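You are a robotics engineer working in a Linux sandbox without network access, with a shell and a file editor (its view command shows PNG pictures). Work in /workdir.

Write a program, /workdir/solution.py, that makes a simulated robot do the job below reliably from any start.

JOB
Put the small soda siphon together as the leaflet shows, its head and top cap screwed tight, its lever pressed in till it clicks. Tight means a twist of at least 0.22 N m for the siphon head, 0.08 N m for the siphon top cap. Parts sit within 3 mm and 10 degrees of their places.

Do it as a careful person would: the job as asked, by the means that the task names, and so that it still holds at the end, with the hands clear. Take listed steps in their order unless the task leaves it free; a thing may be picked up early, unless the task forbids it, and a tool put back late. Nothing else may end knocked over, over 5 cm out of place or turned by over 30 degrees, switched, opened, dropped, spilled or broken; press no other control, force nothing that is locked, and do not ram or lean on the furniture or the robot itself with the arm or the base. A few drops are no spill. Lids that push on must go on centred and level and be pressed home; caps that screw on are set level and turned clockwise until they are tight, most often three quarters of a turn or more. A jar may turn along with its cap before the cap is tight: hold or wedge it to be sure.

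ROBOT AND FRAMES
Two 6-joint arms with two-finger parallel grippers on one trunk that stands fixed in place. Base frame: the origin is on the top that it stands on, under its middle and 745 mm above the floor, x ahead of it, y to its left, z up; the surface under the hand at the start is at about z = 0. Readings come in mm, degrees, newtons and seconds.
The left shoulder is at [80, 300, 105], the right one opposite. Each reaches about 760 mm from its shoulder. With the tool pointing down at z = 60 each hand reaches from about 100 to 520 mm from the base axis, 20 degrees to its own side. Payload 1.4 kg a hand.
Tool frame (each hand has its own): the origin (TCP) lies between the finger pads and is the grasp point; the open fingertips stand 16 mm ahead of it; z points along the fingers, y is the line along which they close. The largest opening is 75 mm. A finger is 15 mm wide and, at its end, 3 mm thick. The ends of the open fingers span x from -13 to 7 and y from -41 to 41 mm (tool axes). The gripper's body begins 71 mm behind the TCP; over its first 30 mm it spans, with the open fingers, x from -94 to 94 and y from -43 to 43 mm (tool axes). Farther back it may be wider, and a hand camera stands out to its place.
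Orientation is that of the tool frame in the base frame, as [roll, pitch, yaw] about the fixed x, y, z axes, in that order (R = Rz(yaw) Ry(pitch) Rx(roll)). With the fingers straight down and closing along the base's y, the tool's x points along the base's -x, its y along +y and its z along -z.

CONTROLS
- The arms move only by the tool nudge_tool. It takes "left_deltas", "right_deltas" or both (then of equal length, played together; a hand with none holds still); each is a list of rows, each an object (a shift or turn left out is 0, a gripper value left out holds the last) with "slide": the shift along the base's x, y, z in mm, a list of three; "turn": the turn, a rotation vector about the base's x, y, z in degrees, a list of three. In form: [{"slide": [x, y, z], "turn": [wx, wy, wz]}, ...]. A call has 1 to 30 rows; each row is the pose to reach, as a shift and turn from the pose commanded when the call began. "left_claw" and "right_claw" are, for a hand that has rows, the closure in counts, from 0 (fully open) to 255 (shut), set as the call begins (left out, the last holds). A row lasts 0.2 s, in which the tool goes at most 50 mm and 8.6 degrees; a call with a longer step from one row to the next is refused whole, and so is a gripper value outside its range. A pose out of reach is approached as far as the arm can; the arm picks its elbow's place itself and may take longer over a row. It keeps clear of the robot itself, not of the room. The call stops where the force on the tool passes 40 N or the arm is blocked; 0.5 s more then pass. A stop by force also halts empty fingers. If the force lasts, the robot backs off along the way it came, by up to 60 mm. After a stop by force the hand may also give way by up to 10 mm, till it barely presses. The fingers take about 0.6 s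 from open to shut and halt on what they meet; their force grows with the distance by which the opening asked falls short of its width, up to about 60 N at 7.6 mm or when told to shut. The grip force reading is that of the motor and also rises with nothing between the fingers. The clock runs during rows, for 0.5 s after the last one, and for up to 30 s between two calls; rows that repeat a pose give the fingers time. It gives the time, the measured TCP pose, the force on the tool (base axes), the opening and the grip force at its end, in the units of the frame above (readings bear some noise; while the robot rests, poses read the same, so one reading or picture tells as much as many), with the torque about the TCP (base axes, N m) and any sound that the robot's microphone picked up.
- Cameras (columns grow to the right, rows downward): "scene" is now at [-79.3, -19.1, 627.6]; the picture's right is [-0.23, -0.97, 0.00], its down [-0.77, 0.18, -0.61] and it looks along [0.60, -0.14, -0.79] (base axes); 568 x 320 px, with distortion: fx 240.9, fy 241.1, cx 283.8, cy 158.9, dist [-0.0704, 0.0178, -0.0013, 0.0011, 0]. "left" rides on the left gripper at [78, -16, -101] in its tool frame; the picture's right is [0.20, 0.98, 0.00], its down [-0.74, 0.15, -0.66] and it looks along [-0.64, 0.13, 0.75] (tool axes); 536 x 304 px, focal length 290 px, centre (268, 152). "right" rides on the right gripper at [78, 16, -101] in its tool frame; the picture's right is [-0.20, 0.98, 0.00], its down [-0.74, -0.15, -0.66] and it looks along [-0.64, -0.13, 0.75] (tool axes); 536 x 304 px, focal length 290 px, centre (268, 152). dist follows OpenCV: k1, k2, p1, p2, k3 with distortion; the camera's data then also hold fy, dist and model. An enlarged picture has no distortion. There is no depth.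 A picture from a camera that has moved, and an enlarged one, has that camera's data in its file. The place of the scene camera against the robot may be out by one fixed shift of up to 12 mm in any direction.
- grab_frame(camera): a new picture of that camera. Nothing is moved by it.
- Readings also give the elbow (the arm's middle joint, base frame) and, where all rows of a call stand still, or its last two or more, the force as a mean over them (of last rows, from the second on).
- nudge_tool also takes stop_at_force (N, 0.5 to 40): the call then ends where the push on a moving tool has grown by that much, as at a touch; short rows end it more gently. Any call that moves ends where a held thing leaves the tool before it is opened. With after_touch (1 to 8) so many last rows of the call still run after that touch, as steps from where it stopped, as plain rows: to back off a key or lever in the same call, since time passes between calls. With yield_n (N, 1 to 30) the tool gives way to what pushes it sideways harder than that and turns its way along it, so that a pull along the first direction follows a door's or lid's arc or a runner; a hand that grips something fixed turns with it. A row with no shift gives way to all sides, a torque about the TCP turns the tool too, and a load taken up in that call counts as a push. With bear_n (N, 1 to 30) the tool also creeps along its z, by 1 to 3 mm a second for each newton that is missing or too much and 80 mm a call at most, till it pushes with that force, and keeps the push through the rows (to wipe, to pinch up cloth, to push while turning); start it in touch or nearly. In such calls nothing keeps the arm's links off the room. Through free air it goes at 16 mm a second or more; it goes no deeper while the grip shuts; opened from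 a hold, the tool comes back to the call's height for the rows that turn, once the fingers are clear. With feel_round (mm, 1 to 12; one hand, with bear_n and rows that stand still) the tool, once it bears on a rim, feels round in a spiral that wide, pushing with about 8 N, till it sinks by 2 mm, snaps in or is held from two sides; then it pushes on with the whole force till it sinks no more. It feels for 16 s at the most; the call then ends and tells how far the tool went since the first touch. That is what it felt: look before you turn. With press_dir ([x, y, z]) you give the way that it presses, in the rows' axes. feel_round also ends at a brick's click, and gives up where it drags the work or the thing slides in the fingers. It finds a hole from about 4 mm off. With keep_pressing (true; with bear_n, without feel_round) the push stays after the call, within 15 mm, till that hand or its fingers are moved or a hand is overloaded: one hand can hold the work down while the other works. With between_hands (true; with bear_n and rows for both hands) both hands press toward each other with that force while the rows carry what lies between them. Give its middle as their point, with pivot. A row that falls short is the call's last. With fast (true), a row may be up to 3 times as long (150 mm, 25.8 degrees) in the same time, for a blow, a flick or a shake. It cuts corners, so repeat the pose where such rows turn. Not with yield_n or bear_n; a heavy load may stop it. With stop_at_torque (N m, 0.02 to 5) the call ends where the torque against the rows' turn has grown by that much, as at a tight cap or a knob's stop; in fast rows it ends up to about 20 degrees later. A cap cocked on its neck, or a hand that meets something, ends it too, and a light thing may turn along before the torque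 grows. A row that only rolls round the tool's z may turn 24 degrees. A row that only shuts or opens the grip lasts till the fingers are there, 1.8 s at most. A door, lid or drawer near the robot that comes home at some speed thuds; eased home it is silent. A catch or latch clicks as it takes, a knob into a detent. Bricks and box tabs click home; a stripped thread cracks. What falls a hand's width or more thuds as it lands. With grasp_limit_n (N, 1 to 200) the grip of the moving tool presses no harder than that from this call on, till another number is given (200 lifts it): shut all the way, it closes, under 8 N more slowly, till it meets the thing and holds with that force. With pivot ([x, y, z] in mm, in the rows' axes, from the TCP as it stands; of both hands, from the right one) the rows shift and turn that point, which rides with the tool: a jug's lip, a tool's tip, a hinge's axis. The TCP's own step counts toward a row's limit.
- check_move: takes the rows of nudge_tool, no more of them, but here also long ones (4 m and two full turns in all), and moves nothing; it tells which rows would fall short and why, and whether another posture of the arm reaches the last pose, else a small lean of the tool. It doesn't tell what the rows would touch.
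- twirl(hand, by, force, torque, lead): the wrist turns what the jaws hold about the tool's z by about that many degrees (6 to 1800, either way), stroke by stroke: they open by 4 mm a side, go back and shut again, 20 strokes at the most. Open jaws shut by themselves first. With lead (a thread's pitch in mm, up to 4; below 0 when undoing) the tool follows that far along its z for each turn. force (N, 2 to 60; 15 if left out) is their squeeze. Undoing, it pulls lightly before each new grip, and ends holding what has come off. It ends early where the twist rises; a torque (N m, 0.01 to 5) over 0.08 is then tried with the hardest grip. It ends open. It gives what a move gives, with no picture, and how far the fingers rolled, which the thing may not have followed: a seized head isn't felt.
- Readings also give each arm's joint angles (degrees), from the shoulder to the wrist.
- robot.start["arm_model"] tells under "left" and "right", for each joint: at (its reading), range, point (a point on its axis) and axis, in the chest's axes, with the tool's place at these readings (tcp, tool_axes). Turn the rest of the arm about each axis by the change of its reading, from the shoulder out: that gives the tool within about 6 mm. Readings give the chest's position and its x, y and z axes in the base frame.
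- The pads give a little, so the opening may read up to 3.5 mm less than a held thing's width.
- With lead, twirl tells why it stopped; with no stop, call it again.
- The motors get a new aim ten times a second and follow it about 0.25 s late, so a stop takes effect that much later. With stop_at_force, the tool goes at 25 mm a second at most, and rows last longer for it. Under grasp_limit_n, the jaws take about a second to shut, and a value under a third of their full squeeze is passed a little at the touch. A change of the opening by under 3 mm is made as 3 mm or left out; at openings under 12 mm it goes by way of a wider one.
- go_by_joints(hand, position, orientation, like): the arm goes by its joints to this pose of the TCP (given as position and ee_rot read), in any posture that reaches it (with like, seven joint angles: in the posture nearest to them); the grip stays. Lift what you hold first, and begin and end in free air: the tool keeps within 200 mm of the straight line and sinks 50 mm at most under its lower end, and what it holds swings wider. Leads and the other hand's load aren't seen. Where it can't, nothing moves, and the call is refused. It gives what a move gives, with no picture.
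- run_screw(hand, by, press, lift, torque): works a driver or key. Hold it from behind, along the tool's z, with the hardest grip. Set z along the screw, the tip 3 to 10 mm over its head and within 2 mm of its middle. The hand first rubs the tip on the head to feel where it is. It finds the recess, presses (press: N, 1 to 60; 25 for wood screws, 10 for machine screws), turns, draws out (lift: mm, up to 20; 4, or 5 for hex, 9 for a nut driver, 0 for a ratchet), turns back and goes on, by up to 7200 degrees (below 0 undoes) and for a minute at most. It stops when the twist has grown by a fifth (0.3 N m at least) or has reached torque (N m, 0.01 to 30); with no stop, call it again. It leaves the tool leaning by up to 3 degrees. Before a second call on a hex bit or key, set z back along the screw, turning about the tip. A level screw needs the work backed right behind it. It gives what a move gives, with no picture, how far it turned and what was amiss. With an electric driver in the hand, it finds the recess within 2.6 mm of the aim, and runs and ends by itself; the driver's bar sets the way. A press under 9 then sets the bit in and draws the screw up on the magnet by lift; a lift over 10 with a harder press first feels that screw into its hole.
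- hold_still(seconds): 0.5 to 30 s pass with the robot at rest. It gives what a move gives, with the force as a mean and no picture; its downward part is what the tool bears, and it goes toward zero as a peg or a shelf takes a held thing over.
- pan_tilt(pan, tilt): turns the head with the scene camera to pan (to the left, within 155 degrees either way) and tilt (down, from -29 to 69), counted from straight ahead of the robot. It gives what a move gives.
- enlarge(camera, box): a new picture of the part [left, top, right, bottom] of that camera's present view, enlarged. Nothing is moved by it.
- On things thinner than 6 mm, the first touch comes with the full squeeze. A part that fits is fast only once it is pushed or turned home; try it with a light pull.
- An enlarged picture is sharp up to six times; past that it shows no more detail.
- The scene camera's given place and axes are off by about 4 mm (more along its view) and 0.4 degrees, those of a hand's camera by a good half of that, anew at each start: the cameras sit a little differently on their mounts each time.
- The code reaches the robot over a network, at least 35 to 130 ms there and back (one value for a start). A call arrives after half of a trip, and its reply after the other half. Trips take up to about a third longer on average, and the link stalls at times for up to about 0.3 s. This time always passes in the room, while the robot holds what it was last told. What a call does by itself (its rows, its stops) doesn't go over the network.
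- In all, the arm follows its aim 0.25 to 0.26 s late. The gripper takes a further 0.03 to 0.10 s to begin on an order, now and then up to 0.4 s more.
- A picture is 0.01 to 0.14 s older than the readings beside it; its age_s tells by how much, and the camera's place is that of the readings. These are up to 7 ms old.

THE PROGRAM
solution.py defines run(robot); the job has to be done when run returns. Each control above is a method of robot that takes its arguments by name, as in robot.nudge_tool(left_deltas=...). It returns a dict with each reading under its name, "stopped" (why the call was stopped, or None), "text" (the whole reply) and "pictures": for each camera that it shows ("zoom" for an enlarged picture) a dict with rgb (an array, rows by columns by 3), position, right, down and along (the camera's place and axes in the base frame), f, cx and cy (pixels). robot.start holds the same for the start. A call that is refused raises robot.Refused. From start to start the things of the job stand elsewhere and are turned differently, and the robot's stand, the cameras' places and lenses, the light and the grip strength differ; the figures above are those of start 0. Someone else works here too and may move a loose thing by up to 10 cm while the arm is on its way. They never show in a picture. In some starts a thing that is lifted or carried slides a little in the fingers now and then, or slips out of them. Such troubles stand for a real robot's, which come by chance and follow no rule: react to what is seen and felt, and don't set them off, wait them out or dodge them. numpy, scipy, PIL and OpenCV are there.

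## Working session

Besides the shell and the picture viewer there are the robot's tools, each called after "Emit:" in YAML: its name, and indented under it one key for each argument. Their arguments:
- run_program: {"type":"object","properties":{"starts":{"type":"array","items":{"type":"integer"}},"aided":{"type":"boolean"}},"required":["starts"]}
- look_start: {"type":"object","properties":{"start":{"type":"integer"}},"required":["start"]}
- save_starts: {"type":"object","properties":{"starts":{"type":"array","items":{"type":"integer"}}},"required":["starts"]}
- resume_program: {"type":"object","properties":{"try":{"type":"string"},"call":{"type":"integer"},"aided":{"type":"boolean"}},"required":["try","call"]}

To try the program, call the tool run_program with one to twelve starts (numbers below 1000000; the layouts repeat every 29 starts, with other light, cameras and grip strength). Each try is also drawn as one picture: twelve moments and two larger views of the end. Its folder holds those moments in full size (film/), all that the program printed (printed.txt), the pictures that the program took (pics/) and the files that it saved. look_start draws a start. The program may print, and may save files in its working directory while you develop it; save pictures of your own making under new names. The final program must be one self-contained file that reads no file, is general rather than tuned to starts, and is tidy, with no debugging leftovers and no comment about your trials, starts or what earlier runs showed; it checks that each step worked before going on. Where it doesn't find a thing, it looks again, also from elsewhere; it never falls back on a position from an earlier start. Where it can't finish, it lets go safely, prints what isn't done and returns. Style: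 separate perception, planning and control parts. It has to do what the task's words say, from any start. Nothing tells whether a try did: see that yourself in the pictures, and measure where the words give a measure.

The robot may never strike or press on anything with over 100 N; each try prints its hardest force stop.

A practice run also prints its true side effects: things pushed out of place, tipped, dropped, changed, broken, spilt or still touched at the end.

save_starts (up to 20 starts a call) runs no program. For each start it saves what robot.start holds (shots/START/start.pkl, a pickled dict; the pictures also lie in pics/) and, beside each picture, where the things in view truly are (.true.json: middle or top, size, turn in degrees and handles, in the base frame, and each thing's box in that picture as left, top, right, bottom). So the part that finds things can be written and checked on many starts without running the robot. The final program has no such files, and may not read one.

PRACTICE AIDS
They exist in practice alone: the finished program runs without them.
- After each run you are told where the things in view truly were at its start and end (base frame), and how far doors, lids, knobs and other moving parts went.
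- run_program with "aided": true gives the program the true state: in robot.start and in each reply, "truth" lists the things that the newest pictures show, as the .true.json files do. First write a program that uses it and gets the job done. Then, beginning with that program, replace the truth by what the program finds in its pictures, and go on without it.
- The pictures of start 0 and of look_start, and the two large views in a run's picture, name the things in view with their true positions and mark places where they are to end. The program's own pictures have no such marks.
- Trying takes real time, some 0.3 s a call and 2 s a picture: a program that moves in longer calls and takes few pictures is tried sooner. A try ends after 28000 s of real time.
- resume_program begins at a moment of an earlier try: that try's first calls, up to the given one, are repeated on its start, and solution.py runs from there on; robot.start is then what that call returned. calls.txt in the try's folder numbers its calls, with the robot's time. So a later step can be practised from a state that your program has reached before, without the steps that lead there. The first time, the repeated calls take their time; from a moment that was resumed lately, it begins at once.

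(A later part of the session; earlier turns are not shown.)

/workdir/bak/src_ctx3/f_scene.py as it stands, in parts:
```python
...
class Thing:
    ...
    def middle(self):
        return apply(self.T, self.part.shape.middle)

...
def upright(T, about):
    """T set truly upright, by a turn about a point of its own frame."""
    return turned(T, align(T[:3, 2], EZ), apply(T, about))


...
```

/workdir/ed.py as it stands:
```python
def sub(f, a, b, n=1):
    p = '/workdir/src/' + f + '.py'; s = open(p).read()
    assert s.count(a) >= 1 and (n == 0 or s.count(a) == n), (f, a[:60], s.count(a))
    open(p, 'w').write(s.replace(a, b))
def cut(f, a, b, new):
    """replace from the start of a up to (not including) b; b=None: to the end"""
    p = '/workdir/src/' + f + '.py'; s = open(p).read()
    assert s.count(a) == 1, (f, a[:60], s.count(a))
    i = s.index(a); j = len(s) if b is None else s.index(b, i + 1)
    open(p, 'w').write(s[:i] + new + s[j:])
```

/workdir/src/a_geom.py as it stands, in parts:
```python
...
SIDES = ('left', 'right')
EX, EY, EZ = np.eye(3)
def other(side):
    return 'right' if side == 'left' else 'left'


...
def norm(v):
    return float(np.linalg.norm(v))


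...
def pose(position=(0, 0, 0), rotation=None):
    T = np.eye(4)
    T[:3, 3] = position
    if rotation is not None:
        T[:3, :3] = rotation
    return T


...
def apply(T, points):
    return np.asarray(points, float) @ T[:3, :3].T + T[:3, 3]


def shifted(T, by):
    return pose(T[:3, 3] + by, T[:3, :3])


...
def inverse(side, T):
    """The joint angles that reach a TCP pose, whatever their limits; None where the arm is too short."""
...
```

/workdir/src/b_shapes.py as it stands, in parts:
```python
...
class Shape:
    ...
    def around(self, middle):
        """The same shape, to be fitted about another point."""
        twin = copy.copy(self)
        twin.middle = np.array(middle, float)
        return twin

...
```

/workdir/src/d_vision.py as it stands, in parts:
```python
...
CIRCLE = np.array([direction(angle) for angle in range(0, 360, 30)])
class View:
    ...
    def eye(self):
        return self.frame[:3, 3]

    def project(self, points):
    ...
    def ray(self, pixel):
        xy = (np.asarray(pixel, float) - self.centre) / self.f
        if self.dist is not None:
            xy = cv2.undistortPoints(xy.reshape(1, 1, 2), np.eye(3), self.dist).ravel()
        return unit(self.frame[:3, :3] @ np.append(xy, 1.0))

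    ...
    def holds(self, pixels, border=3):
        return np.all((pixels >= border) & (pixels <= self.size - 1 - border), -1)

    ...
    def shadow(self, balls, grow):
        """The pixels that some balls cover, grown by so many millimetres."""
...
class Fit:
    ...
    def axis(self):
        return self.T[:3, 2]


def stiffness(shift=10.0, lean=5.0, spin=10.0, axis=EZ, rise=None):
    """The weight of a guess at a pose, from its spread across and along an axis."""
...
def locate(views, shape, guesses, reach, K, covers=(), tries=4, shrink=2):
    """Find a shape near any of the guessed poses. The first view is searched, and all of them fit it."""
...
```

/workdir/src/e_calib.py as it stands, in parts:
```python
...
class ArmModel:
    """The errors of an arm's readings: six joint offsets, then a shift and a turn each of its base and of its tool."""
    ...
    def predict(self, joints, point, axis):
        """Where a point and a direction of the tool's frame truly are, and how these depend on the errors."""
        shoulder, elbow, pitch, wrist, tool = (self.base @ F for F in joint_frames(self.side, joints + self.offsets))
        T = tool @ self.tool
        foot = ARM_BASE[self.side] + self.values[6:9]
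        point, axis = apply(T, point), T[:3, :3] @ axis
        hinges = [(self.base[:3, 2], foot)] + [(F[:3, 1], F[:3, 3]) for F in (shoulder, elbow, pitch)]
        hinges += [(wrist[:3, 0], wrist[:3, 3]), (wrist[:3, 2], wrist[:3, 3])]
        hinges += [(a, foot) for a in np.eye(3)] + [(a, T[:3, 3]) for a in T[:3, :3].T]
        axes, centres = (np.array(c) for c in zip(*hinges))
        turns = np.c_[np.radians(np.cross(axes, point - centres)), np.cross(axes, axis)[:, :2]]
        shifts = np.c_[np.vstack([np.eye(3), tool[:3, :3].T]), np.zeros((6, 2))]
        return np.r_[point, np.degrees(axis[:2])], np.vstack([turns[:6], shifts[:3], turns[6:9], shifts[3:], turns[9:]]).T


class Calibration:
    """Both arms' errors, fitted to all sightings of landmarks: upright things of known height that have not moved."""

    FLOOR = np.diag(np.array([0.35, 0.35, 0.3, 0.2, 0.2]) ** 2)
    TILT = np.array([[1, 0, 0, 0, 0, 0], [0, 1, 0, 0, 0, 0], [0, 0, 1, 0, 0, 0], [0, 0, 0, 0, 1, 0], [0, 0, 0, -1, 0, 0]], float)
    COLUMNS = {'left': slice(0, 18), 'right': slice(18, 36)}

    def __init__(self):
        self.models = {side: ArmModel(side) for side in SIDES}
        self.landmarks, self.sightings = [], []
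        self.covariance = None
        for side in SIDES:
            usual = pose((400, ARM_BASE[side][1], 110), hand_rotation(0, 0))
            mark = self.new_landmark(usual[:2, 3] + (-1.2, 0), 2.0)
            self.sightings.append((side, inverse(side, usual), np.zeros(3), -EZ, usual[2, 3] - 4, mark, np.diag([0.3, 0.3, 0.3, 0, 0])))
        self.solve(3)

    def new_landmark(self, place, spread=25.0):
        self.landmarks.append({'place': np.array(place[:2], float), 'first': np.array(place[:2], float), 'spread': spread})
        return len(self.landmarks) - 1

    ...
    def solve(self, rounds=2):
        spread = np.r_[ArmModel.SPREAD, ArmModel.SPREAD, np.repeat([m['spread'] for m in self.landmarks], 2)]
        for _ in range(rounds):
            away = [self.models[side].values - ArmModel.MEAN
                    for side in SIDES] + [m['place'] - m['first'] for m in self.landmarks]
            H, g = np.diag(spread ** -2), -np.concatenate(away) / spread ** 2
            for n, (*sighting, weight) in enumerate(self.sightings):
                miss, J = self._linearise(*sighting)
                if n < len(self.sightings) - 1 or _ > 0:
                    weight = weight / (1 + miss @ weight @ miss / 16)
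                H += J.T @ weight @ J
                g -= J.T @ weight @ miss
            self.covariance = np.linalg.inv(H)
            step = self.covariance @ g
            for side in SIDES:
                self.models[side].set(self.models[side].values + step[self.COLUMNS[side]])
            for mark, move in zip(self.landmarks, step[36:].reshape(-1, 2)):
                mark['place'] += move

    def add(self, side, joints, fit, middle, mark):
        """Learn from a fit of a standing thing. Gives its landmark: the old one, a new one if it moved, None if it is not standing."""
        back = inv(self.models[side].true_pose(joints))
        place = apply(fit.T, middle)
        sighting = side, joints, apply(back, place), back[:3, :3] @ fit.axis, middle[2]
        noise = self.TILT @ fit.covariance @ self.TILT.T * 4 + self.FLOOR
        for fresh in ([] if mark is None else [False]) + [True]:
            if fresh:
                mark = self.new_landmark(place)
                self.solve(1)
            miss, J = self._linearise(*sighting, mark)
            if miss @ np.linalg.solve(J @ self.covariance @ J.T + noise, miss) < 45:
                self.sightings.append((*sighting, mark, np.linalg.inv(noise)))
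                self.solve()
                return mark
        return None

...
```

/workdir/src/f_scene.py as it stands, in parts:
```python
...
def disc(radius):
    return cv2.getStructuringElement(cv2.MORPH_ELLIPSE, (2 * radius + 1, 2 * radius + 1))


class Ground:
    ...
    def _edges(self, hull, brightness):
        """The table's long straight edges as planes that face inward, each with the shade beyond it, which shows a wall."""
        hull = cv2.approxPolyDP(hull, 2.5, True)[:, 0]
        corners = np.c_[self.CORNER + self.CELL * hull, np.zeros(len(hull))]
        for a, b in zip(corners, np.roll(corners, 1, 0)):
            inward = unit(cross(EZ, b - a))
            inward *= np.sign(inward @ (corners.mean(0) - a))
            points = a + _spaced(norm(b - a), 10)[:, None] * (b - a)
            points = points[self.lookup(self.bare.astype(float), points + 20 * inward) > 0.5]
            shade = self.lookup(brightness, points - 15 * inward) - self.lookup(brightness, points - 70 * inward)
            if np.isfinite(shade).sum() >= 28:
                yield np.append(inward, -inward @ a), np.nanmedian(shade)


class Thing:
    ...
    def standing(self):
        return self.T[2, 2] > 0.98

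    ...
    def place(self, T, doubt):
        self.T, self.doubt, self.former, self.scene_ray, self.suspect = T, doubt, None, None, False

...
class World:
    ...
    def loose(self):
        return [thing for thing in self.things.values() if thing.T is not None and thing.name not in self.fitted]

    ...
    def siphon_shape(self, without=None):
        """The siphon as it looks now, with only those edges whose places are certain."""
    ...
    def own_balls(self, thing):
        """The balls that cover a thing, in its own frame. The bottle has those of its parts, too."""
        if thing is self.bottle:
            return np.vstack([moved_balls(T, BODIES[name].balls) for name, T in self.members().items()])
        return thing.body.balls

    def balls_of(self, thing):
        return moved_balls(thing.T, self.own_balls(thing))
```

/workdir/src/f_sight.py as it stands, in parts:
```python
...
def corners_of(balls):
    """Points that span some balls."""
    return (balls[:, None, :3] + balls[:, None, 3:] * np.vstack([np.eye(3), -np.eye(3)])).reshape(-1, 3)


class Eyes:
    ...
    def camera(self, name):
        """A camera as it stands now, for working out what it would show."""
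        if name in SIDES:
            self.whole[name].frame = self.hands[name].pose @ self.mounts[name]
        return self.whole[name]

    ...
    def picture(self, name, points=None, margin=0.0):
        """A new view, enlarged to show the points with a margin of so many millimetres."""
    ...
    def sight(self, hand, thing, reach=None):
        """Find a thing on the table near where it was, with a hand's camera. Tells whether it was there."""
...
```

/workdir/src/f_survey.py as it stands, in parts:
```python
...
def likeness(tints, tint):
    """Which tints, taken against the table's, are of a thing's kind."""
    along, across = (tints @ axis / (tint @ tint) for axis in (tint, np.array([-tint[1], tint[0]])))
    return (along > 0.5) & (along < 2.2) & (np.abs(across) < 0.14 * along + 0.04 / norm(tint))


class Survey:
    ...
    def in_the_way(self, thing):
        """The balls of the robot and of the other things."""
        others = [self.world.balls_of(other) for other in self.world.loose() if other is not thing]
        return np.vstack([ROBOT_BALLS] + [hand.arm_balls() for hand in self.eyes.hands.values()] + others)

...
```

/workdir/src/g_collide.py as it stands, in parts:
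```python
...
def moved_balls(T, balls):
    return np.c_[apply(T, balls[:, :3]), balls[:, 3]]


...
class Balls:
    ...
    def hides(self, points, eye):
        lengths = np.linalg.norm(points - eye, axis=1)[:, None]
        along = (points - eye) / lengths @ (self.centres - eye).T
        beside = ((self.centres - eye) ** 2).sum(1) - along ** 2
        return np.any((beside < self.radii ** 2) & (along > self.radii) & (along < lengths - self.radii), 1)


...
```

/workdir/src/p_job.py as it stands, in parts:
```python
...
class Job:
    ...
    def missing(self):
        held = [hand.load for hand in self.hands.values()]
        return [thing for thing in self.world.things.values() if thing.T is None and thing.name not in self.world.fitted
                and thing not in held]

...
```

```bash
cd /workdir && cat src/f_sight.py src/f_survey.py
```

```text
# =====================================================================================
# Perception: taking pictures and measuring in them
# =====================================================================================

def corners_of(balls):
    """Points that span some balls."""
    return (balls[:, None, :3] + balls[:, None, 3:] * np.vstack([np.eye(3), -np.eye(3)])).reshape(-1, 3)


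class Eyes:
    """The three cameras. A hand's camera is placed by the calibration and by the look of its own fingers."""

    def __init__(self, link, hands, calibration, world):
        self.link, self.hands, self.calibration, self.world = link, hands, calibration, world
        self.whole = {name: View(picture) for name, picture in link.readings['pictures'].items()}
        self.mounts = {side: inv(link.poses[side]) @ self.whole[side].frame for side in SIDES}
        self.scene_shift, self.scene_marks = np.zeros(3), []

    def measure_mount(self, hand):
        """Find a camera's place on its hand from the open fingers. Tells whether they were seen well."""
        view = View(self.link.call('grab_frame', camera=hand.side)['pictures'][hand.side], self.mounts[hand.side])
        shape = finger_shape(hand.opening, edges=True).around(view.eye)
        fits = [refine([view], shape, pose(start), np.eye(4), stiffness(2.5, 0.2, 0.2), (12, 8, 5, 3, 2, 1.5))
                for start in [(0, 0, 0), (3, 0, 3), (-3, 0, -3), (3, 0, -3), (-3, 0, 3)]]
        best = max(fits, key=lambda fit: fit.score)
        trace('mount', view, [(shape, best.T)], best)  # dev
        if best.score > 0.7:
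            self.mounts[hand.side] = inv(best.T) @ view.frame
        return best.score > 0.7

    def camera(self, name):
        """A camera as it stands now, for working out what it would show."""
        if name in SIDES:
            self.whole[name].frame = self.hands[name].pose @ self.mounts[name]
        return self.whole[name]

    def commands(self, name, point):
        """Whether a camera has a point in view, with no arm in between."""
        camera = self.camera(name)
        arms = [hand.arm_balls(bare=True) for hand in self.hands.values() if hand.side != name]
        return camera.holds(camera.project(point), 8) and not Balls(np.vstack(arms)).hides(point[None], camera.eye)[0]

    def picture(self, name, points=None, margin=0.0):
        """A new view, enlarged to show the points with a margin of so many millimetres."""
        box = None
        if points is not None:
            camera = self.camera(name)
            pixels = camera.project(points)
            scale = camera.scale(np.mean(points, 0))
            half = (pixels.max(0) - pixels.min(0)) / 2 + margin * scale
            half = camera.size / 2 * np.clip(np.max(2 * half / camera.size), max(scale, 1.0) / 6, 1)
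            middle = np.clip((pixels.max(0) + pixels.min(0)) / 2, half, camera.size - half)
            if half[0] < 0.45 * camera.size[0]:
                box = [round(float(v), 1)
                       for v in np.clip(np.r_[middle - half, middle + half], 0, np.tile(camera.size, 2))]
        reply = self.link.call('enlarge', camera=name, box=box) if box else self.link.call('grab_frame', camera=name)
        view = View(reply['pictures']['zoom' if box else name])
        if name in SIDES:
            view.frame = self.hands[name].pose @ self.mounts[name]
        else:
            view.frame = shifted(view.frame, self.scene_shift)
            self.whole[name] = self.whole[name] if box else view
        view.covers = [(finger_shape(hand.opening), hand.pose)
                       for hand in sorted(self.hands.values(), key=lambda hand: hand.side != name)
                       if hand.side == name or points is not None and norm(hand.pose[:3, 3] - np.mean(points, 0)) < 130]
        return view

    def note(self, thing, T, camera, view):
        """Take down where a search has found a thing."""
        if camera == 'scene':
            thing.place(T, self.scene_doubt)
            thing.scene_ray = view.eye - self.scene_shift, unit(apply(T, thing.shape.middle) - view.eye)
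        else:
            shift, lean = self.calibration.doubt(camera, self.hands[camera].joints)
            thing.place(T, min(25.0, 4 + 2 * shift + math.radians(2 * lean) * norm(T[:3, 3] - view.eye)))
        thing.landmark = None

    @property
    def scene_doubt(self):
        return (18.0, 11.0, 8.0, 6.0)[min(len(self.scene_marks), 3)]

    def _follow_landmarks(self):
        """Bring the landmarks' things, the scene camera's place and the things that only it has seen up to date."""
        H, g = np.eye(3) / 9.0 ** 2, np.zeros(3)
        for (eye, ray), mark, height in self.scene_marks:
            weight = (np.eye(3) - np.outer(ray, ray)) / 3.0 ** 2
            H, g = H + weight, g + weight @ (np.append(self.calibration.landmarks[mark]['place'], height) - eye)
        self.scene_shift = np.linalg.solve(H, g)
        for thing in self.world.loose():
            middle = apply(thing.T, thing.shape.middle)
            if thing.landmark is not None:
                thing.T = shifted(thing.T,
                                  np.append(self.calibration.landmarks[thing.landmark]['place'] - middle[:2], 0))
            elif thing.scene_ray is not None:
                eye, ray = thing.scene_ray[0] + self.scene_shift, thing.scene_ray[1]
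                thing.T, thing.doubt = shifted(thing.T,
                                               eye + ray * (middle[2] - eye[2]) / ray[2] - middle), self.scene_doubt

    def sight(self, hand, thing, reach=None):
        """Find a thing on the table near where it was, with a hand's camera. Tells whether it was there."""
        slack = 2.5 * self.calibration.doubt(hand.side, hand.joints)[0]
        reach = thing.doubt + 4 + slack if reach is None else reach
        shape = self.world.siphon_shape() if thing is self.world.bottle else thing.shape
        balls = self.world.balls_of(thing)
        view = self.picture(hand.side, corners_of(balls[balls[:, 2] > balls[:, 2].max() - 70]), reach)
        if hand.load:
            view.covers.append((hand.load.shape, hand.pose @ hand.load.in_hand))
        steady = thing.standing and thing.name not in ('tube', 'spring')
        middle, turns = apply(thing.T, shape.middle), (0,)
        if thing.doubt > 5 and thing.name == 'spring':
            turns = range(0, 360, 30)
        elif thing.doubt > 5 and not (thing.body.round and thing.standing):
            turns = (0, -8, 8, -16, 16)
        guesses = [turned(thing.T, rot_z(turn), middle) for turn in turns]
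        sight = unit(middle - view.eye)
        K = stiffness(reach, 0.1 if thing.name == 'tube' and thing.standing else 4, 1 if thing is self.world.bottle
                      else 20, rise=reach if steady or sight[2] > -0.5 else 0.1 + slack / 8)
        if not steady and sight[2] > -0.5:
            K[:3, :3] += np.outer(sight, sight) / (0.3 * thing.doubt) ** 2
        fit = locate([view], shape, guesses, reach, K, tries=8 if thing.name == 'spring' else 4)
        trace('sight ' + thing.name, view, [(shape, fit.T)], fit)  # dev
        if fit.score < (0.33 if thing.name in ('tube', 'spring') and not thing.dim else 0.42):
            return False
        before, ray, mark = hand.pose, thing.scene_ray, None
        if steady:
            fit.covariance[:3, :3] += np.outer(middle - view.eye, middle - view.eye) * 0.006 ** 2
            mark = self.calibration.add(hand.side, hand.joints, fit, shape.middle, thing.landmark)
        T = hand.pose @ inv(before) @ fit.T
        if mark is not None or thing is self.world.bottle:
            T = settled(thing.body, T)
        elif steady:
            T = turned(T, align(T[:3, 2], EZ), apply(T, shape.middle))
        thing.place(T, 1.0)
        if mark is not None and ray is not None and norm(apply(thing.T, shape.middle) - middle) < 30:
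            self.scene_marks.append((ray, mark, thing.shape.middle[2]))
        thing.landmark, thing.dim, thing.tumbled = mark, False, False
        self._follow_landmarks()
        return True

    def glance(self, hand, thing):
        """Sight a thing if it lies well within the view of a hand's camera. Tells whether it was seen."""
        camera, middle = self.camera(hand.side), apply(thing.T, thing.shape.middle)
        fingers = Balls(moved_balls(hand.pose, hand.balls()))
        return (40 < camera.depth(middle) < 450 and camera.holds(camera.project(middle), 30)
                and not fingers.hides(middle[None], camera.eye)[0] and self.sight(hand, thing))

    def inspect(self, hand, reach=5.0):
        """Measure how a hand holds its load. Tells whether the load was seen."""
        thing, guess, across = hand.load, hand.pose @ hand.load.in_hand, hand.pose[:3, 1]
        balls = moved_balls(guess, thing.body.balls)
        view = self.picture(hand.side, corners_of(balls[np.linalg.norm(balls[:, :3] - hand.pose[:3, 3], axis=1) < 75]),
                            reach + 2)
        guesses = [turned(hand.pose @ thing.in_hand, rot(across * turn), hand.pose[:3, 3])
                   for turn in ((0, -6, 6) if reach < 8 else range(-36, 37, 6))]
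        fit = locate([view], thing.shape, guesses, reach, stiffness(reach, 1.5, 5, across, rise=0.8))
        trace('inspect ' + thing.name, view, [(thing.shape, fit.T)], fit)  # dev
        seen = fit.score > (0.33 if thing.name in ('tube', 'spring') else 0.4)
        if seen:
            print('   in hand change', rotvec(inv(hand.pose) @ fit.T @ inv(thing.in_hand)), apply(inv(hand.pose) @ fit.T, thing.part.grip) - apply(thing.in_hand, thing.part.grip))  # dev
            thing.in_hand = inv(hand.pose) @ fit.T
        return seen

    def aligned(self, name, siphon, points, margin, covers=()):
        """A view of some points, its camera shifted so that it shows the siphon where that is reckoned to be; or None."""
        T, wide = self.world.bottle.T, self.scene_doubt + 3 if name == 'scene' else 4.0 + self.world.bottle.doubt
        if not self.commands(name, apply(T, siphon.middle - 4 * EZ)):
            return None
        view = self.picture(name, points, max(wide, margin))
        fit = locate([view], siphon, [T], wide, stiffness(wide, 1, 3), covers)
        trace(f'siphon {name}', view, [(siphon, fit.T)], fit)  # dev
        if fit.count < 40 or fit.count * (fit.score - 0.32) < 5:
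            return None
        move = apply(T, siphon.middle) - apply(fit.T, siphon.middle)
        view.frame = shifted(view.frame, move)
        if name in SIDES:
            view.covers[0] = view.covers[0][0], shifted(view.covers[0][1], move)
        return view

    def over_siphon(self, name, thing, guess, mouth, reach):
        """An aligned view of a part over the siphon's mouth, or None."""
        siphon, T = self.world.siphon_shape(thing.name), self.world.bottle.T
        low = apply(T, (0, 0, min(mouth, siphon.middle[2] + 3) - 20))
        top = guess[:3, 3] + EZ * max(55 if thing.name == 'tube' else 16, mouth + 12 - guess[2, 3])
        view = self.aligned(name, siphon.around(mouth * EZ), np.array([low, top]), reach, [(thing.shape, guess)])
        if view is not None:
            view.covers.append((siphon, T))
        return view

    def find_spout(self, cameras):
        """Measure which way the head's spout points. Tells whether the cameras showed that."""
        bottle, head = self.world.bottle, self.world.bottle.T @ self.world.fitted['head']
        siphon, points = self.world.siphon_shape().around(215 * EZ), apply(head, np.vstack([50 * CIRCLE + 20 * EZ, 60 * EZ]))
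        loads = [(hand.load.shape, hand.pose @ hand.load.in_hand) for hand in self.hands.values() if hand.load]
        views = list(filter(None, (self.aligned(name, siphon, points, 5.0, loads) for name in cameras)))
        for view in views:
            view.covers += loads + [(self.world.siphon_shape('head'), bottle.T)]
        fit = spin_search(views, SHAPES['spout'], head) if views else None
        if fit is not None:
            bottle.T, bottle.oriented = pose(bottle.T[:3, 3], rot_z(heading(fit.T[:3, 0]))), True
        return fit is not None

    def compare(self, thing, views, guess, gate, reach):
        """A part's pose over the siphon, from the first two of some views that agree on it from different sides; or None."""
        spot = EZ * max(0.0, gate - 12 - guess[2, 3])
        shape, place, earlier = thing.shape.around(spot), apply(guess, spot), []
        for view in filter(None, views):
            sight = unit(place - view.eye)
            near, far = (locate([view], shape, [guess], span, stiffness(span, 2, 2, sight, rise=1.5))
                         for span in (reach, 12.0))
            fit = far if far.score > near.score + 0.12 else near
            if fit is far: print('   FAR', thing.name, round(near.score, 2), round(far.score, 2), far.position - near.position)  # dev
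            trace('single', view, [(shape, fit.T)], fit)  # dev
            if fit.score < 0.3:
                continue
            weight = (np.eye(3) - np.outer(sight, sight)) / 0.3 ** 2
            pull = weight @ (apply(fit.T, spot) - place)
            for first, first_sight, first_weight, first_pull in earlier:
                if norm(cross(sight, first_sight)) > 0.5:
                    move = np.linalg.solve(weight + first_weight + np.diag([reach ** -2, reach ** -2, 1.5 ** -2]),
                                           pull + first_pull)
                    fit = refine([first, view], shape, shifted(guess, move), K=stiffness(1.5, 1.0, 3.0),
                                 reaches=(5, 3, 2, 1.5))
                    scores = [judge([one], shape, fit.T)[0] for one in (first, view)]
                    print('   compare', apply(fit.T, spot) - place, rotvec(fit.T[:3, :3] @ guess[:3, :3].T), np.array(scores))  # dev
                    if min(scores) > 0.3:
                        return fit.T
            earlier.append((view, sight, weight, pull))
        return None

    def seated(self, thing, cameras, guess):
        """The pose of a part that sits on the siphon's axis at about a guessed height, by the first camera that sees it; or None."""
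        mouth = min(thing.part.gates[-1], guess[2, 3] + 10) if thing.name != 'tube' else thing.part.gates[0]
        turns = range(0, 360, 30) if thing.name == 'spring' else (0,)
        for name in cameras:
            view = self.over_siphon(name, thing, guess, mouth, 14.0 if thing.name != 'head' else 30.0)
            if view is not None:
                shape = thing.shape.around(EZ * max(0.0, mouth - guess[2, 3]))
                fit = locate([view], shape, [guess @ pose(rotation=rot_z(turn)) for turn in turns], 6.0,
                             stiffness(0.5, 1.5, 10, rise=6))
                trace('seated ' + thing.name, view, [(shape, fit.T)], fit)  # dev
                aside = norm((apply(fit.T, shape.middle) - apply(guess, shape.middle))[:2])
                if fit.score > 0.4 and aside < 3 and fit.position[2] > thing.part.seat - 3.5:
                    return fit.T
        return None


# =====================================================================================
# Perception: searching the table for things
# =====================================================================================

BASE_PLATES = [(x, side * y, 0, 16) for side in (-1, 1) for x in (28, 60, 92) for y in range(210, 400, 22)]
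ROBOT_BALLS = np.array(BASE_PLATES + [(0, 0, z, 52) for z in (0, 40)] + [(-z / 8, 0, z, 32) for z in range(60, 420, 30)]
                       + [(*base[:2], z, 52) for base in ARM_BASE.values() for z in (20, 60, 100)], float)


def likeness(tints, tint):
    """Which tints, taken against the table's, are of a thing's kind."""
    along, across = (tints @ axis / (tint @ tint) for axis in (tint, np.array([-tint[1], tint[0]])))
    return (along > 0.5) & (along < 2.2) & (np.abs(across) < 0.14 * along + 0.04 / norm(tint))


class Survey:
    """Finds things by their colour, and makes sure of them by their shape."""

    def __init__(self, eyes):
        self.eyes, self.world, self.ground = eyes, eyes.world, eyes.world.ground

    def against_table(self, view):
        """A view's tints, less those of the bare table round about."""
        tints, points = view.tints(0.6 if view.dist is not None else 1.0), self.ground.points[self.ground.bare]
        points = points[view.holds(view.project(points)) & ((points - view.eye) @ view.frame[:3, 2] > 50)]
        if len(points) < 20:
            return tints * 0
        tints = tints - np.median(view.sample(tints, points[::1 + len(points) // 5000]), 0)
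        bare = (np.linalg.norm(tints, axis=2) < 0.11).astype(np.float32)
        weight = cv2.blur(bare, (61, 61)) + 0.02
        return tints - cv2.blur(tints * bare[..., None], (61, 61)) / weight[..., None]

    def in_the_way(self, thing):
        """The balls of the robot and of the other things."""
        others = [self.world.balls_of(other) for other in self.world.loose() if other is not thing]
        return np.vstack([ROBOT_BALLS] + [hand.arm_balls() for hand in self.eyes.hands.values()] + others)

    def spots(self, view, thing):
        """The pixels at the middles of the patches that could be a thing, the likeliest first."""
        body, tints = thing.body, self.against_table(view)
        mask = likeness(tints, body.tint)
        if not body.vivid:
            mask &= ~view.shadow(self.in_the_way(thing), 5.0)
            mask &= ~ndimage.binary_dilation(np.linalg.norm(tints, axis=2) > 0.5, iterations=2)
        else:
            mask &= ~view.shadow(np.vstack([np.zeros((0, 4))] + [self.world.balls_of(other) for other in self.world.loose()
                                                                 if other is not thing and other.body.tint @ body.tint > 0]), 2.0)
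        count, _, stats, middles = cv2.connectedComponentsWithStats(cv2.morphologyEx(mask.astype(np.uint8), cv2.MORPH_CLOSE, disc(1)))
        found = []
        for pixels, middle in zip(stats[1:, cv2.CC_STAT_AREA], middles[1:]):
            point = view.on_level(middle, min(body.centre[2], body.area / 100))
            share = pixels / view.scale(point) ** 2 / body.area
            near = min(norm((point - base)[:2]) for base in ARM_BASE.values()) < 720
            if near and pixels >= 3 and 0.2 < share < 3.5 and self.ground.lookup(self.ground.inset, point) > 4:
                found.append((abs(math.log(share)), middle))
        return [middle for _, middle in sorted(found, key=lambda spot: spot[0])[:4]]

    def examine(self, camera, thing, usual, unusual=()):
        """Fit a thing near any of some guessed poses, in an enlarged view. Its merit is that of its edges and of its colour."""
        body, reach = thing.body, 8 + thing.body.radius / 5
        shape = self.world.siphon_shape().around(body.centre) if thing is self.world.bottle else body.shape.around(body.centre)
        balls = self.world.own_balls(thing)
        view = self.eyes.picture(camera, np.vstack([corners_of(moved_balls(T, balls)) for T in [*usual, *unusual]]),
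                                 reach)
        view.covers = [(Balls(self.in_the_way(thing)), np.eye(4))]
        fits = [locate([view], shape, guesses, reach, stiffness(reach, 1.5, 15, rise=1.0), tries=min(8, 2 * len(guesses)))
                for guesses in (usual, unusual) if guesses]
        fit = fits[-1] if fits[-1].score > fits[0].score + 0.06 else fits[0]
        merit = fit.score * min(1.0, fit.count / 20) * self.plausibility(view, thing, fit.T)
        trace(f'examine {thing.name} m{merit:.2f}', view, [(shape, fit.T)], fit)  # dev
        return merit, fit.T

    def plausibility(self, view, thing, T):
        """How far a fit can be believed: it has the thing's colour, a low thing has table round it, and it has not misled before."""
        body, tints, others = thing.body, self.against_table(view), self.in_the_way(thing)
        balls = moved_balls(T, body.balls)
        inner = balls[~Balls(others).hides(balls[:, :3], view.eye), :3]
        patches = cv2.dilate(likeness(tints, body.tint).astype(np.float32), disc(math.ceil(view.scale(T[:3, 3]))))
        coloured = view.sample(patches, inner).mean() if len(inner) else 0.0
        ring = view.shadow(balls, 12.0) & ~view.shadow(balls, 4.0) & ~view.shadow(others, 3.0)
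        bare = np.mean(np.linalg.norm(tints[ring], axis=1) < 0.11) if ring.any() and balls[:, 2].max() < 30 else 1.0
        misled = sum(norm(apply(T, body.centre) - decoy) < 30 + body.radius / 2 for decoy in thing.decoys)
        print(f'  # examine coloured {coloured:.2f} bare {bare:.2f}')  # dev
        return min(1.0, 0.3 + coloured) * min(1.0, 0.3 + bare ** 2) * 0.6 ** misled

    @staticmethod
    def guesses(view, body, pixel, rests):
        found = []
        for rest in rests:
            centre = view.on_level(pixel, apply(rest, body.centre)[2])
            for yaw in (0,) if body.round and abs(rest[2, 2]) > 0.99 else range(0, 360, 15):
                T = pose(rotation=rot_z(yaw)) @ rest
                found.append(shifted(T, centre - apply(T, body.centre)))
        return found

    def search(self, camera, view, thing):
        """Look for a thing in a view: if it has been found dimly, then only near there. Tells whether it was found."""
        body, stand, trials = thing.body, self.world.things['stand'], []
        kinds = [body.usual, body.unusual] if thing.tumbled else [body.usual]
        if thing.name == 'tube':
            kinds, trials = [body.unusual], [[[stand.T @ body.usual[0]]]] if stand.T is not None else []
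        pixels = self.spots(view, thing)
        if thing.T is not None:
            pixels = [pixel for pixel in pixels
                      if norm(view.on_level(pixel, thing.centre[2]) - thing.centre) < 45 + body.radius]
            pixels.append(view.project(thing.centre))
        trials += [[self.guesses(view, body, pixel, rests) for rests in kinds] for pixel in pixels]
        best, needed = (0.0, None), 0.25 if thing.name in ('tube', 'spring') else 0.3
        for guesses in trials:
            best = max(best, self.examine(camera, thing, *guesses), key=lambda result: result[0])
            if best[0] > needed + 0.25:
                break
        if best[0] > needed:
            self.eyes.note(thing, settled(body, best[1]), camera, view)
            thing.dim = thing is self.world.bottle or bool(body.unusual) and (thing.tumbled or best[0] < needed + 0.22)
        return best[0] > needed

    def find(self, camera, things, closely=False):
        """Search a camera's whole view for some things, and if asked its enlarged parts, too. Gives those still missing."""
        view = self.eyes.picture(camera)
        things = [thing for thing in things if not self.search(camera, view, thing)]
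        for x, y in itertools.product((130, 430), (0, 330, -330)) if closely else ():
            if things:
                view = self.eyes.picture(camera, [(x + 170 * a, y + 180 * b, 0) for a in (-1, 1) for b in (-1, 1)])
                things = [thing for thing in things if not self.search(camera, view, thing)]
        return things

    def vanished(self):
        """The things whose places the scene camera shows to be bare now."""
        view = self.eyes.picture('scene')
        tints, gone = self.against_table(view), []
        for thing in self.world.loose():
            points = apply(thing.T, thing.body.balls[:, :3])
            clear = view.holds(view.project(points)) & ~Balls(self.in_the_way(thing) + (0, 0, 0, 8)).hides(points, view.eye)
            if thing.name != 'tube' and clear.mean() > 0.6:
                near = ndimage.binary_dilation(likeness(tints * 1.4, thing.body.tint) | likeness(tints, thing.body.tint), iterations=2)
                if view.sample(near.astype(np.float32), points[clear]).mean() < 0.4:
                    gone.append(thing)
        return gone


class Coverage:
    """What is left of the chance that a missing thing lies at each point of the table, after the views so far."""

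    def __init__(self, survey):
        self.survey, self.eyes, ground = survey, survey.eyes, survey.ground
        points = ground.points[::4, ::4][ground.inset[::4, ::4] > 5] + 8 * EZ
        reach = np.min([np.linalg.norm(points - base, axis=1) for base in ARM_BASE.values()], 0)
        self.points = points[(reach < 700) & (Balls(survey.in_the_way(None)).distance(points) > 0)]
        known = Balls([(0, 0, 0, 0)] + [(*thing.centre, 0) for thing in survey.world.loose()])
        self.chances = 1 / (1 + (known.distance(self.points) / 250) ** 4)

    def _framed(self, name, joints=None):
        """A camera as it stands, or in a posture of its arm, and the points that its picture holds from near enough."""
        camera = copy.copy(self.eyes.camera(name))
        if joints is not None:
            camera.frame = self.eyes.hands[name].model.true_pose(joints) @ self.eyes.mounts[name]
        rays = camera.eye - self.points
        near = np.linalg.norm(rays, axis=1) < (2 * rays[:, 2] if name == 'scene' else min(520.0, 2 * rays[0, 2]))
        return camera, np.flatnonzero(near & camera.holds(camera.project(self.points), 12))

    def _shown(self, name, joints=None):
        camera, held = self._framed(name, joints)
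        arms = [hand.arm_balls(joints if hand.side == name else None) for hand in self.eyes.hands.values()]
        things = [self.eyes.world.balls_of(thing) for thing in self.eyes.world.loose()]
        screen = np.vstack([ROBOT_BALLS] + arms + things) + (0, 0, 0, 10 if name == 'scene' else 2)
        return held[~Balls(screen).hides(self.points[held], camera.eye)]

    def discount(self, name, joints=None):
        self.chances[self._shown(name, joints)] *= 0.15

    def best_view(self, postures):
        """Of some (side, posture), the one from which that hand's camera would show most; None if little is left to see."""
        likely = sorted(postures, key=lambda posture: -self.chances[self._framed(*posture)[1]].sum())[:150]
        gains = [self.chances[self._shown(*posture)].sum() for posture in likely]
        return likely[int(np.argmax(gains))] if max(gains, default=0) > 1.5 else None
```

```bash
cd /workdir && cat > e1.py <<'EOF'
from ed import *
f='e_calib'
sub(f, '''        return np.r_[point, np.degrees(axis[:2])], np.vstack([turns[:6], shifts[:3], turns[6:9], shifts[3:], turns[9:]]).T
''', '''        slopes = np.vstack([turns[:6], shifts[:3], turns[6:9], shifts[3:], turns[9:]]).T
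        return np.r_[point, np.degrees(axis[:2])], slopes
''')
sub(f, '''    TILT = np.array([[1, 0, 0, 0, 0, 0], [0, 1, 0, 0, 0, 0], [0, 0, 1, 0, 0, 0], [0, 0, 0, 0, 1, 0], [0, 0, 0, -1, 0, 0]], float)
''', '''    TILT = np.vstack([np.eye(6)[:3], np.eye(6)[4], -np.eye(6)[3]])
''')
sub(f, '''            mark = self.new_landmark(usual[:2, 3] + (-1.2, 0), 2.0)
            self.sightings.append((side, inverse(side, usual), np.zeros(3), -EZ, usual[2, 3] - 4, mark, np.diag([0.3, 0.3, 0.3, 0, 0])))
''', '''            mark, weight = self.new_landmark(usual[:2, 3] + (-1.2, 0), 2.0), np.diag([0.3, 0.3, 0.3, 0, 0])
            self.sightings.append((side, inverse(side, usual), np.zeros(3), -EZ, usual[2, 3] - 4, mark, weight))
''')
sub(f, '''        self.landmarks.append({'place': np.array(place[:2], float), 'first': np.array(place[:2], float), 'spread': spread})
''', '''        first = np.array(place[:2], float)
        self.landmarks.append({'place': first.copy(), 'first': first, 'spread': spread})
''')
sub(f, '''        for _ in range(rounds):
            away = [self.models[side].values - ArmModel.MEAN
                    for side in SIDES] + [m['place'] - m['first'] for m in self.landmarks]
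''', '''        for repeat in range(rounds):
            away = [self.models[side].values - ArmModel.MEAN for side in SIDES]
            away += [mark['place'] - mark['first'] for mark in self.landmarks]
''')
sub(f, "or _ > 0:", "or repeat > 0:")
sub(f, '''        """Learn from a fit of a standing thing. Gives its landmark: the old one, a new one if it moved, None if it is not standing."""''',
'''        """Learn from a fit of a standing thing. Gives its landmark: a new one if it moved, None if it is not upright."""''')
sub('f_scene', '''        """The table's long straight edges as planes that face inward, each with the shade beyond it, which shows a wall."""''',
'''        """The table's long straight edges as planes that face inward, each with the shade beyond it: a wall's sign."""''')
f='f_sight'
sub(f, '''                box = [round(float(v), 1)
                       for v in np.clip(np.r_[middle - half, middle + half], 0, np.tile(camera.size, 2))]
''', '''                corners = np.clip(np.r_[middle - half, middle + half], 0, np.tile(camera.size, 2))
                box = [round(float(v), 1) for v in corners]
''')
sub(f, '''                thing.T = shifted(thing.T,
                                  np.append(self.calibration.landmarks[thing.landmark]['place'] - middle[:2], 0))
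''', '''                place = self.calibration.landmarks[thing.landmark]['place']
                thing.T = shifted(thing.T, np.append(place - middle[:2], 0))
''')
sub(f, '''                thing.T, thing.doubt = shifted(thing.T,
                                               eye + ray * (middle[2] - eye[2]) / ray[2] - middle), self.scene_doubt
''', '''                thing.T = shifted(thing.T, eye + ray * (middle[2] - eye[2]) / ray[2] - middle)
                thing.doubt = self.scene_doubt
''')
sub(f, '''        K = stiffness(reach, 0.1 if thing.name == 'tube' and thing.standing else 4, 1 if thing is self.world.bottle
                      else 20, rise=reach if steady or sight[2] > -0.5 else 0.1 + slack / 8)
''', '''        K = stiffness(reach, lean=0.1 if thing.name == 'tube' and thing.standing else 4,
                      spin=1 if thing is self.world.bottle else 20,
                      rise=reach if steady or sight[2] > -0.5 else 0.1 + slack / 8)
''')
sub(f, '''        view = self.picture(hand.side, corners_of(balls[np.linalg.norm(balls[:, :3] - hand.pose[:3, 3], axis=1) < 75]),
                            reach + 2)
''', '''        near = np.linalg.norm(balls[:, :3] - hand.pose[:3, 3], axis=1) < 75
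        view = self.picture(hand.side, corners_of(balls[near]), reach + 2)
''')
sub(f, '''        """A view of some points, its camera shifted so that it shows the siphon where that is reckoned to be; or None."""''',
'''        """A view of some points, its camera shifted to show the siphon where that is reckoned to be; or None."""''')
sub(f, '''        siphon, points = self.world.siphon_shape().around(215 * EZ), apply(head, np.vstack([50 * CIRCLE + 20 * EZ, 60 * EZ]))
''', '''        siphon = self.world.siphon_shape().around(215 * EZ)
        points = apply(head, np.vstack([50 * CIRCLE + 20 * EZ, 60 * EZ]))
''')
sub(f, '''        """A part's pose over the siphon, from the first two of some views that agree on it from different sides; or None."""''',
'''        """A part's pose over the siphon, from the first two views that agree on it from different sides; or None."""''')
sub(f, '''        """The pose of a part that sits on the siphon's axis at about a guessed height, by the first camera that sees it; or None."""''',
'''        """The pose of a part on the siphon's axis at about a guessed height, by the first camera to see it; or None."""''')
f='f_survey'
sub(f, '''            mask &= ~view.shadow(np.vstack([np.zeros((0, 4))] + [self.world.balls_of(other) for other in self.world.loose()
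                                                                 if other is not thing and other.body.tint @ body.tint > 0]), 2.0)
        count, _, stats, middles = cv2.connectedComponentsWithStats(cv2.morphologyEx(mask.astype(np.uint8), cv2.MORPH_CLOSE, disc(1)))
''', '''            for one in self.world.loose():
                if one is not thing and one.body.tint @ body.tint > 0:
                    mask &= ~view.shadow(self.world.balls_of(one), 2.0)
        mask = cv2.morphologyEx(mask.astype(np.uint8), cv2.MORPH_CLOSE, disc(1))
        _, _, stats, middles = cv2.connectedComponentsWithStats(mask)
''')
sub(f, '''        others = [self.world.balls_of(other) for other in self.world.loose() if other is not thing]
''', '''        others = [self.world.balls_of(one) for one in self.world.loose() if one is not thing]
''')
sub(f, '''        """Fit a thing near any of some guessed poses, in an enlarged view. Its merit is that of its edges and of its colour."""''',
'''        """Fit a thing near any of some guessed poses, in an enlarged view. Gives a merit by edges and colour, too."""''')
sub(f, '''        shape = self.world.siphon_shape().around(body.centre) if thing is self.world.bottle else body.shape.around(body.centre)
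        balls = self.world.own_balls(thing)
        view = self.eyes.picture(camera, np.vstack([corners_of(moved_balls(T, balls)) for T in [*usual, *unusual]]),
                                 reach)
''', '''        shape = (self.world.siphon_shape() if thing is self.world.bottle else body.shape).around(body.centre)
        corners = [corners_of(moved_balls(T, self.world.own_balls(thing))) for T in [*usual, *unusual]]
        view = self.eyes.picture(camera, np.vstack(corners), reach)
''')
sub(f, '''        fits = [locate([view], shape, guesses, reach, stiffness(reach, 1.5, 15, rise=1.0), tries=min(8, 2 * len(guesses)))
''', '''        K = stiffness(reach, 1.5, 15, rise=1.0)
        fits = [locate([view], shape, guesses, reach, K, tries=min(8, 2 * len(guesses)))
''')
sub(f, '''        """How far a fit can be believed: it has the thing's colour, a low thing has table round it, and it has not misled before."""''',
'''        """How far a fit can be believed: it has the thing's colour, table round it if low, and has not misled yet."""''')
sub(f, '''        """Search a camera's whole view for some things, and if asked its enlarged parts, too. Gives those still missing."""''',
'''        """Search a camera's whole view for some things, and if asked its enlarged parts. Gives those still missing."""''')
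sub(f, '''            points = apply(thing.T, thing.body.balls[:, :3])
            clear = view.holds(view.project(points)) & ~Balls(self.in_the_way(thing) + (0, 0, 0, 8)).hides(points, view.eye)
''', '''            points, screen = apply(thing.T, thing.body.balls[:, :3]), Balls(self.in_the_way(thing) + (0, 0, 0, 8))
            clear = view.holds(view.project(points)) & ~screen.hides(points, view.eye)
''')
sub(f, '''                near = ndimage.binary_dilation(likeness(tints * 1.4, thing.body.tint) | likeness(tints, thing.body.tint), iterations=2)
''', '''                alike = likeness(tints * 1.4, thing.body.tint) | likeness(tints, thing.body.tint)
                near = ndimage.binary_dilation(alike, iterations=2)
''')
EOF
python3 e1.py && cat src/g_collide.py
```

```text
# =====================================================================================
# Planning: the arms as balls, the things round them as distance functions
# =====================================================================================

LINK_BALLS = [
    [(0, 0, 0, 47), (0, 0, 60, 45), (0, 0, 110, 34), (0, 0, 160, 34), (0, 0, 210, 42), (0, 0, 264, 50)],
    [(-55, 0, 10, 48), (-60, 0, 60, 40), (-60, 0, 110, 32), (-60, 0, 155, 30), (-60, 0, 200, 32), (-60, 0, 245, 42)],
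    [(-10, 0, 35, 30), (-55, 0, 40, 28), (-62, 0, 74, 40)],
    [(0, 0, 0, 33), (0, 0, 35, 31), (0, 0, 60, 30)],
]
FIRST_WRIST_BALL = len(LINK_BALLS[0]) + len(LINK_BALLS[1])


def hand_balls(side, opening):
    """The gripper with its camera, in the tool's frame."""
    balls = [(x, y, -82, 20) for x in (-76, -44, -12) for y in (-26, 0, 26)]
    beside = -1 if side == 'left' else 1
    balls += [(x, beside * (x + 44) / 7.5, -112, r) for x, r in ((5, 14), (30, 13), (55, 13), (84, 20))]
    for s in (-1, 1):
        finger = [(x, 15, -55, 14) for x in (-79, -55, -30, -6)]
        finger += [(-47, 9, -38, 10), (-26, 9, -36, 11), (-3, 9, -36, 10), (-30, 5, -21, 7), (-15, 5, -20, 7),
                   (0, 5, -20, 7)]
        finger += [(-17, 3, -6, 5), (-7, 3, -6, 5), (2, 3, -6, 5), (-10, 2, 4, 4), (3, 2, 4, 4), (-4, 1.5, 13, 2.5),
                   (4.5, 1.5, 13, 2.5)]
        balls += [(x, s * (opening / 2 + y), z, r) for x, y, z, r in finger]
    return np.array(balls, float)


def moved_balls(T, balls):
    return np.c_[apply(T, balls[:, :3]), balls[:, 3]]


def _turns(angles, axis):
    c, s = np.cos(np.radians(angles)), np.sin(np.radians(angles))
    i, j = (axis + 1) % 3, (axis + 2) % 3
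    R = np.zeros((len(angles), 3, 3))
    R[:, axis, axis], R[:, i, i], R[:, j, j], R[:, i, j], R[:, j, i] = 1, c, c, -s, s
    return R


def arm_balls(model, joints, hand):
    """Centres (postures x balls x 3) and radii of an arm's balls, with those of its hand and load."""
    side, q = model.side, np.atleast_2d(joints) + model.offsets
    swing = _turns(q[:, 0], 2)
    R = [swing @ _turns(q[:, 1:k].sum(1), 1) for k in (2, 3, 4)]
    R.append(R[2] @ _turns(q[:, 4], 0) @ _turns(q[:, 5], 2))
    p = [ARM_BASE[side] + SHOULDER_OUT * swing[:, :, 0]]
    for turn, step in zip(R, ((0, 0, UPPER_ARM), (-60, 0, 245), (0, 0, WRIST_LINK), WRIST_TO_TCP)):
        p.append(p[-1] + turn @ np.array(step, float))
    groups = [np.array(b, float) for b in LINK_BALLS] + [moved_balls(model.tool, hand)]
    centres = [at[:, None] + b[:, :3] @ turn.transpose(0, 2, 1) for at, turn, b in zip(p, R + R[-1:], groups)]
    return apply(model.base, np.concatenate(centres, 1)), np.concatenate([b[:, 3] for b in groups])


class Column:
    """An upright cylinder."""

    def __init__(self, at, radius, top):
        self.at, self.radius, self.top = np.array(at[:2], float), radius, top

    def distance(self, p):
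        out = np.hypot(p[..., 0] - self.at[0], p[..., 1] - self.at[1]) - self.radius
        up = p[..., 2] - self.top
        return np.where((out > 0) & (up > 0), np.hypot(out, up), np.maximum(out, up))


class Planes:
    """A convex solid, given by its faces' outward normals and offsets."""

    def __init__(self, planes, T=None):
        self.planes = np.array(planes, float).reshape(-1, 4) @ (np.eye(4) if T is None else inv(T))

    def distance(self, p):
        return (p @ self.planes[:, :3].T + self.planes[:, 3]).max(-1)


class Slab:
    def __init__(self, middle, halves):
        self.middle, self.halves = np.array(middle, float), np.array(halves, float)

    def distance(self, p):
        beyond = np.abs(p - self.middle) - self.halves
        return np.linalg.norm(np.maximum(beyond, 0), axis=-1) + np.minimum(beyond.max(-1), 0)


class Balls:
    def __init__(self, balls):
        balls = np.array(balls, float)
        self.centres, self.radii = balls[:, :3], balls[:, 3]

    def distance(self, p):
        flat = p.reshape(-1, 3)
        square = (flat * flat).sum(1)[:, None] - 2 * flat @ self.centres.T + (self.centres ** 2).sum(1)
        return (np.sqrt(np.maximum(square, 0)) - self.radii).min(1).reshape(p.shape[:-1])

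    def hides(self, points, eye):
        lengths = np.linalg.norm(points - eye, axis=1)[:, None]
        along = (points - eye) / lengths @ (self.centres - eye).T
        beside = ((self.centres - eye) ** 2).sum(1) - along ** 2
        return np.any((beside < self.radii ** 2) & (along > self.radii) & (along < lengths - self.radii), 1)


TRUNK = [Column((0, 0), 48, 64), Balls([(-z / 8, 0, z, 32) for z in range(60, 660, 30)])]
BASE_COLUMN = {side: Column(ARM_BASE[side], 55, 145) for side in SIDES}
AS_READ = {side: ArmModel(side, np.zeros(18)) for side in SIDES}
BASE_BLOCK = {side: Slab(ARM_BASE[side] * (1, 1, 0), (29, 104, 60)) for side in SIDES}


def self_clearance(side, centres, radii):
    """How far an arm's wrist and hand stay from its own base and upper arm."""
    ends, sizes = centres[:, FIRST_WRIST_BALL + 1:], radii[FIRST_WRIST_BALL + 1:]
    upper = len(LINK_BALLS[0])
    between = np.linalg.norm(ends[:, :, None] - centres[:, None, :upper], axis=3) - radii[:upper]
    return (np.minimum(between.min(2), BASE_BLOCK[side].distance(ends)) - sizes).min(1)


def swing_radius(joints):
    """How far the wrist is in front of the axis about which the arm swings. Near that axis the arm cannot be steered."""
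    upper, fore, link = np.radians(np.cumsum(np.atleast_2d(joints)[:, 1:4], 1)).T
    return SHOULDER_OUT + UPPER_ARM * np.sin(upper) + FOREARM * np.sin(fore - math.radians(FOREARM_BEND)) + WRIST_LINK * np.sin(link)


class Space:
    """What one arm, with the balls of its hand and load, has to keep clear of. Obstacles come as (obstacle, margin)."""

    def __init__(self, model, hand, obstacles):
        self.model, self.hand, self.obstacles = model, hand, obstacles

    def gaps(self, joints):
        """For each posture and obstacle: the free distance beyond the margin. The robot itself is the last obstacle:
        both as the arm truly stands, and as its readings have it, by which the robot stops it."""
        side, (centres, radii) = self.model.side, arm_balls(self.model, joints, self.hand)
        as_read = arm_balls(AS_READ[side], joints, self.hand)[0]
        found = [(obstacle.distance(centres) - radii).min(1) - margin for obstacle, margin in self.obstacles]
        own = [self_clearance(side, apply(inv(self.model.base), centres), radii) - 3,
               self_clearance(side, as_read, radii) - 8]
        own += [(solid.distance(as_read) - radii).min(1) - 12 for solid in TRUNK] + [swing_radius(joints) - 35]
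        return np.stack(found + [np.min(own, 0)], 1)

    def clearance(self, joints):
        return self.gaps(joints).min(1)


JOINT_SWEEP = np.array([8.0, 8.0, 7.0, 4.5, 3.5, 2.5])
FOLDED = np.array([0, -14, 40, 80, 0, 0], float)
TUCKED = np.array([FOLDED[1:], (-25, 90, 55, 0, 0), (-30, 75, 50, 0, 0), (-30, 110, 84, 0, 0), (-10, 50, -10, 0, 0)],
                  float)


def between_joints(a, b, step=14.0):
    n = max(1, math.ceil(norm((b - a) * JOINT_SWEEP) / step))
    return a + (b - a) * np.linspace(0, 1, n + 1)[:, None]


def plan_path(space, start, goal, margin, effort=1200):
    """Corners of a path in the joints that keeps the margin, or near its ends as much as these do; None if there is none."""
    ends = np.array([start, goal])
    slack = np.minimum(space.gaps(ends), margin) - 2.0

    def free(a, b):
        q = between_joints(a, b)
        away = np.linalg.norm((q[:, None] - ends) * JOINT_SWEEP, axis=2)
        needed = np.minimum((slack + 0.08 * np.maximum(away - 20, 0)[:, :, None]).min(1), margin)
        return bool(np.all(space.gaps(q) >= needed))

    if free(start, goal):
        return [start, goal]
    rng = np.random.default_rng(int(abs(start.sum() * 100)))
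    low, high = JOINT_LOW[space.model.side] + 4, JOINT_HIGH[space.model.side] - 4
    low[2] = 30.0
    trees = [([start], [-1]), ([goal], [-1])]

    def grow(tree, target, stride):
        nodes, parents = tree
        i = int(np.argmin(np.linalg.norm((np.array(nodes) - target) * JOINT_SWEEP, axis=1)))
        length = norm((target - nodes[i]) * JOINT_SWEEP)
        new = target if length <= stride else nodes[i] + (target - nodes[i]) * stride / length
        if not free(nodes[i], new):
            return None
        nodes.append(new)
        parents.append(i)
        return new

    def branch(tree):
        nodes, parents = tree
        chain = [len(nodes) - 1]
        while parents[chain[-1]] >= 0:
            chain.append(parents[chain[-1]])
        return [nodes[i] for i in chain]

    for turn in range(effort):
        centre = start + (goal - start) * rng.random() + (0, -15, -10, 0, 0, 0)
        if turn > 40 and rng.random() < 0.5:
            sample = np.clip(np.r_[centre[0], TUCKED[rng.integers(len(TUCKED))]]
                             + rng.normal(size=6) * (20, 8, 8, 12, 12, 12), low, high)
        else:
            sample = np.clip(centre + rng.normal(size=6) * min(75, 15 + 0.12 * turn), low, high)
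        new = grow(trees[turn % 2], sample, 260.0)
        if new is not None and grow(trees[1 - turn % 2], new, 1e9) is not None:
            path = branch(trees[0])[::-1] + branch(trees[1])[1:]
            for _ in range(25):
                dense = np.vstack([between_joints(a, b, 60.0)[:-1] for a, b in zip(path, path[1:])] + [goal])
                owner = np.concatenate([np.full(len(between_joints(a, b, 60.0)) - 1, k) for k, (a, b) in enumerate(zip(path, path[1:]))])
                i, j = np.sort(rng.integers(0, len(owner), 2))
                if owner[i] < owner[j] and free(dense[i], dense[j]):
                    path = path[:owner[i] + 1] + [dense[i], dense[j]] + path[owner[j] + 1:]
            return path
    return None
```

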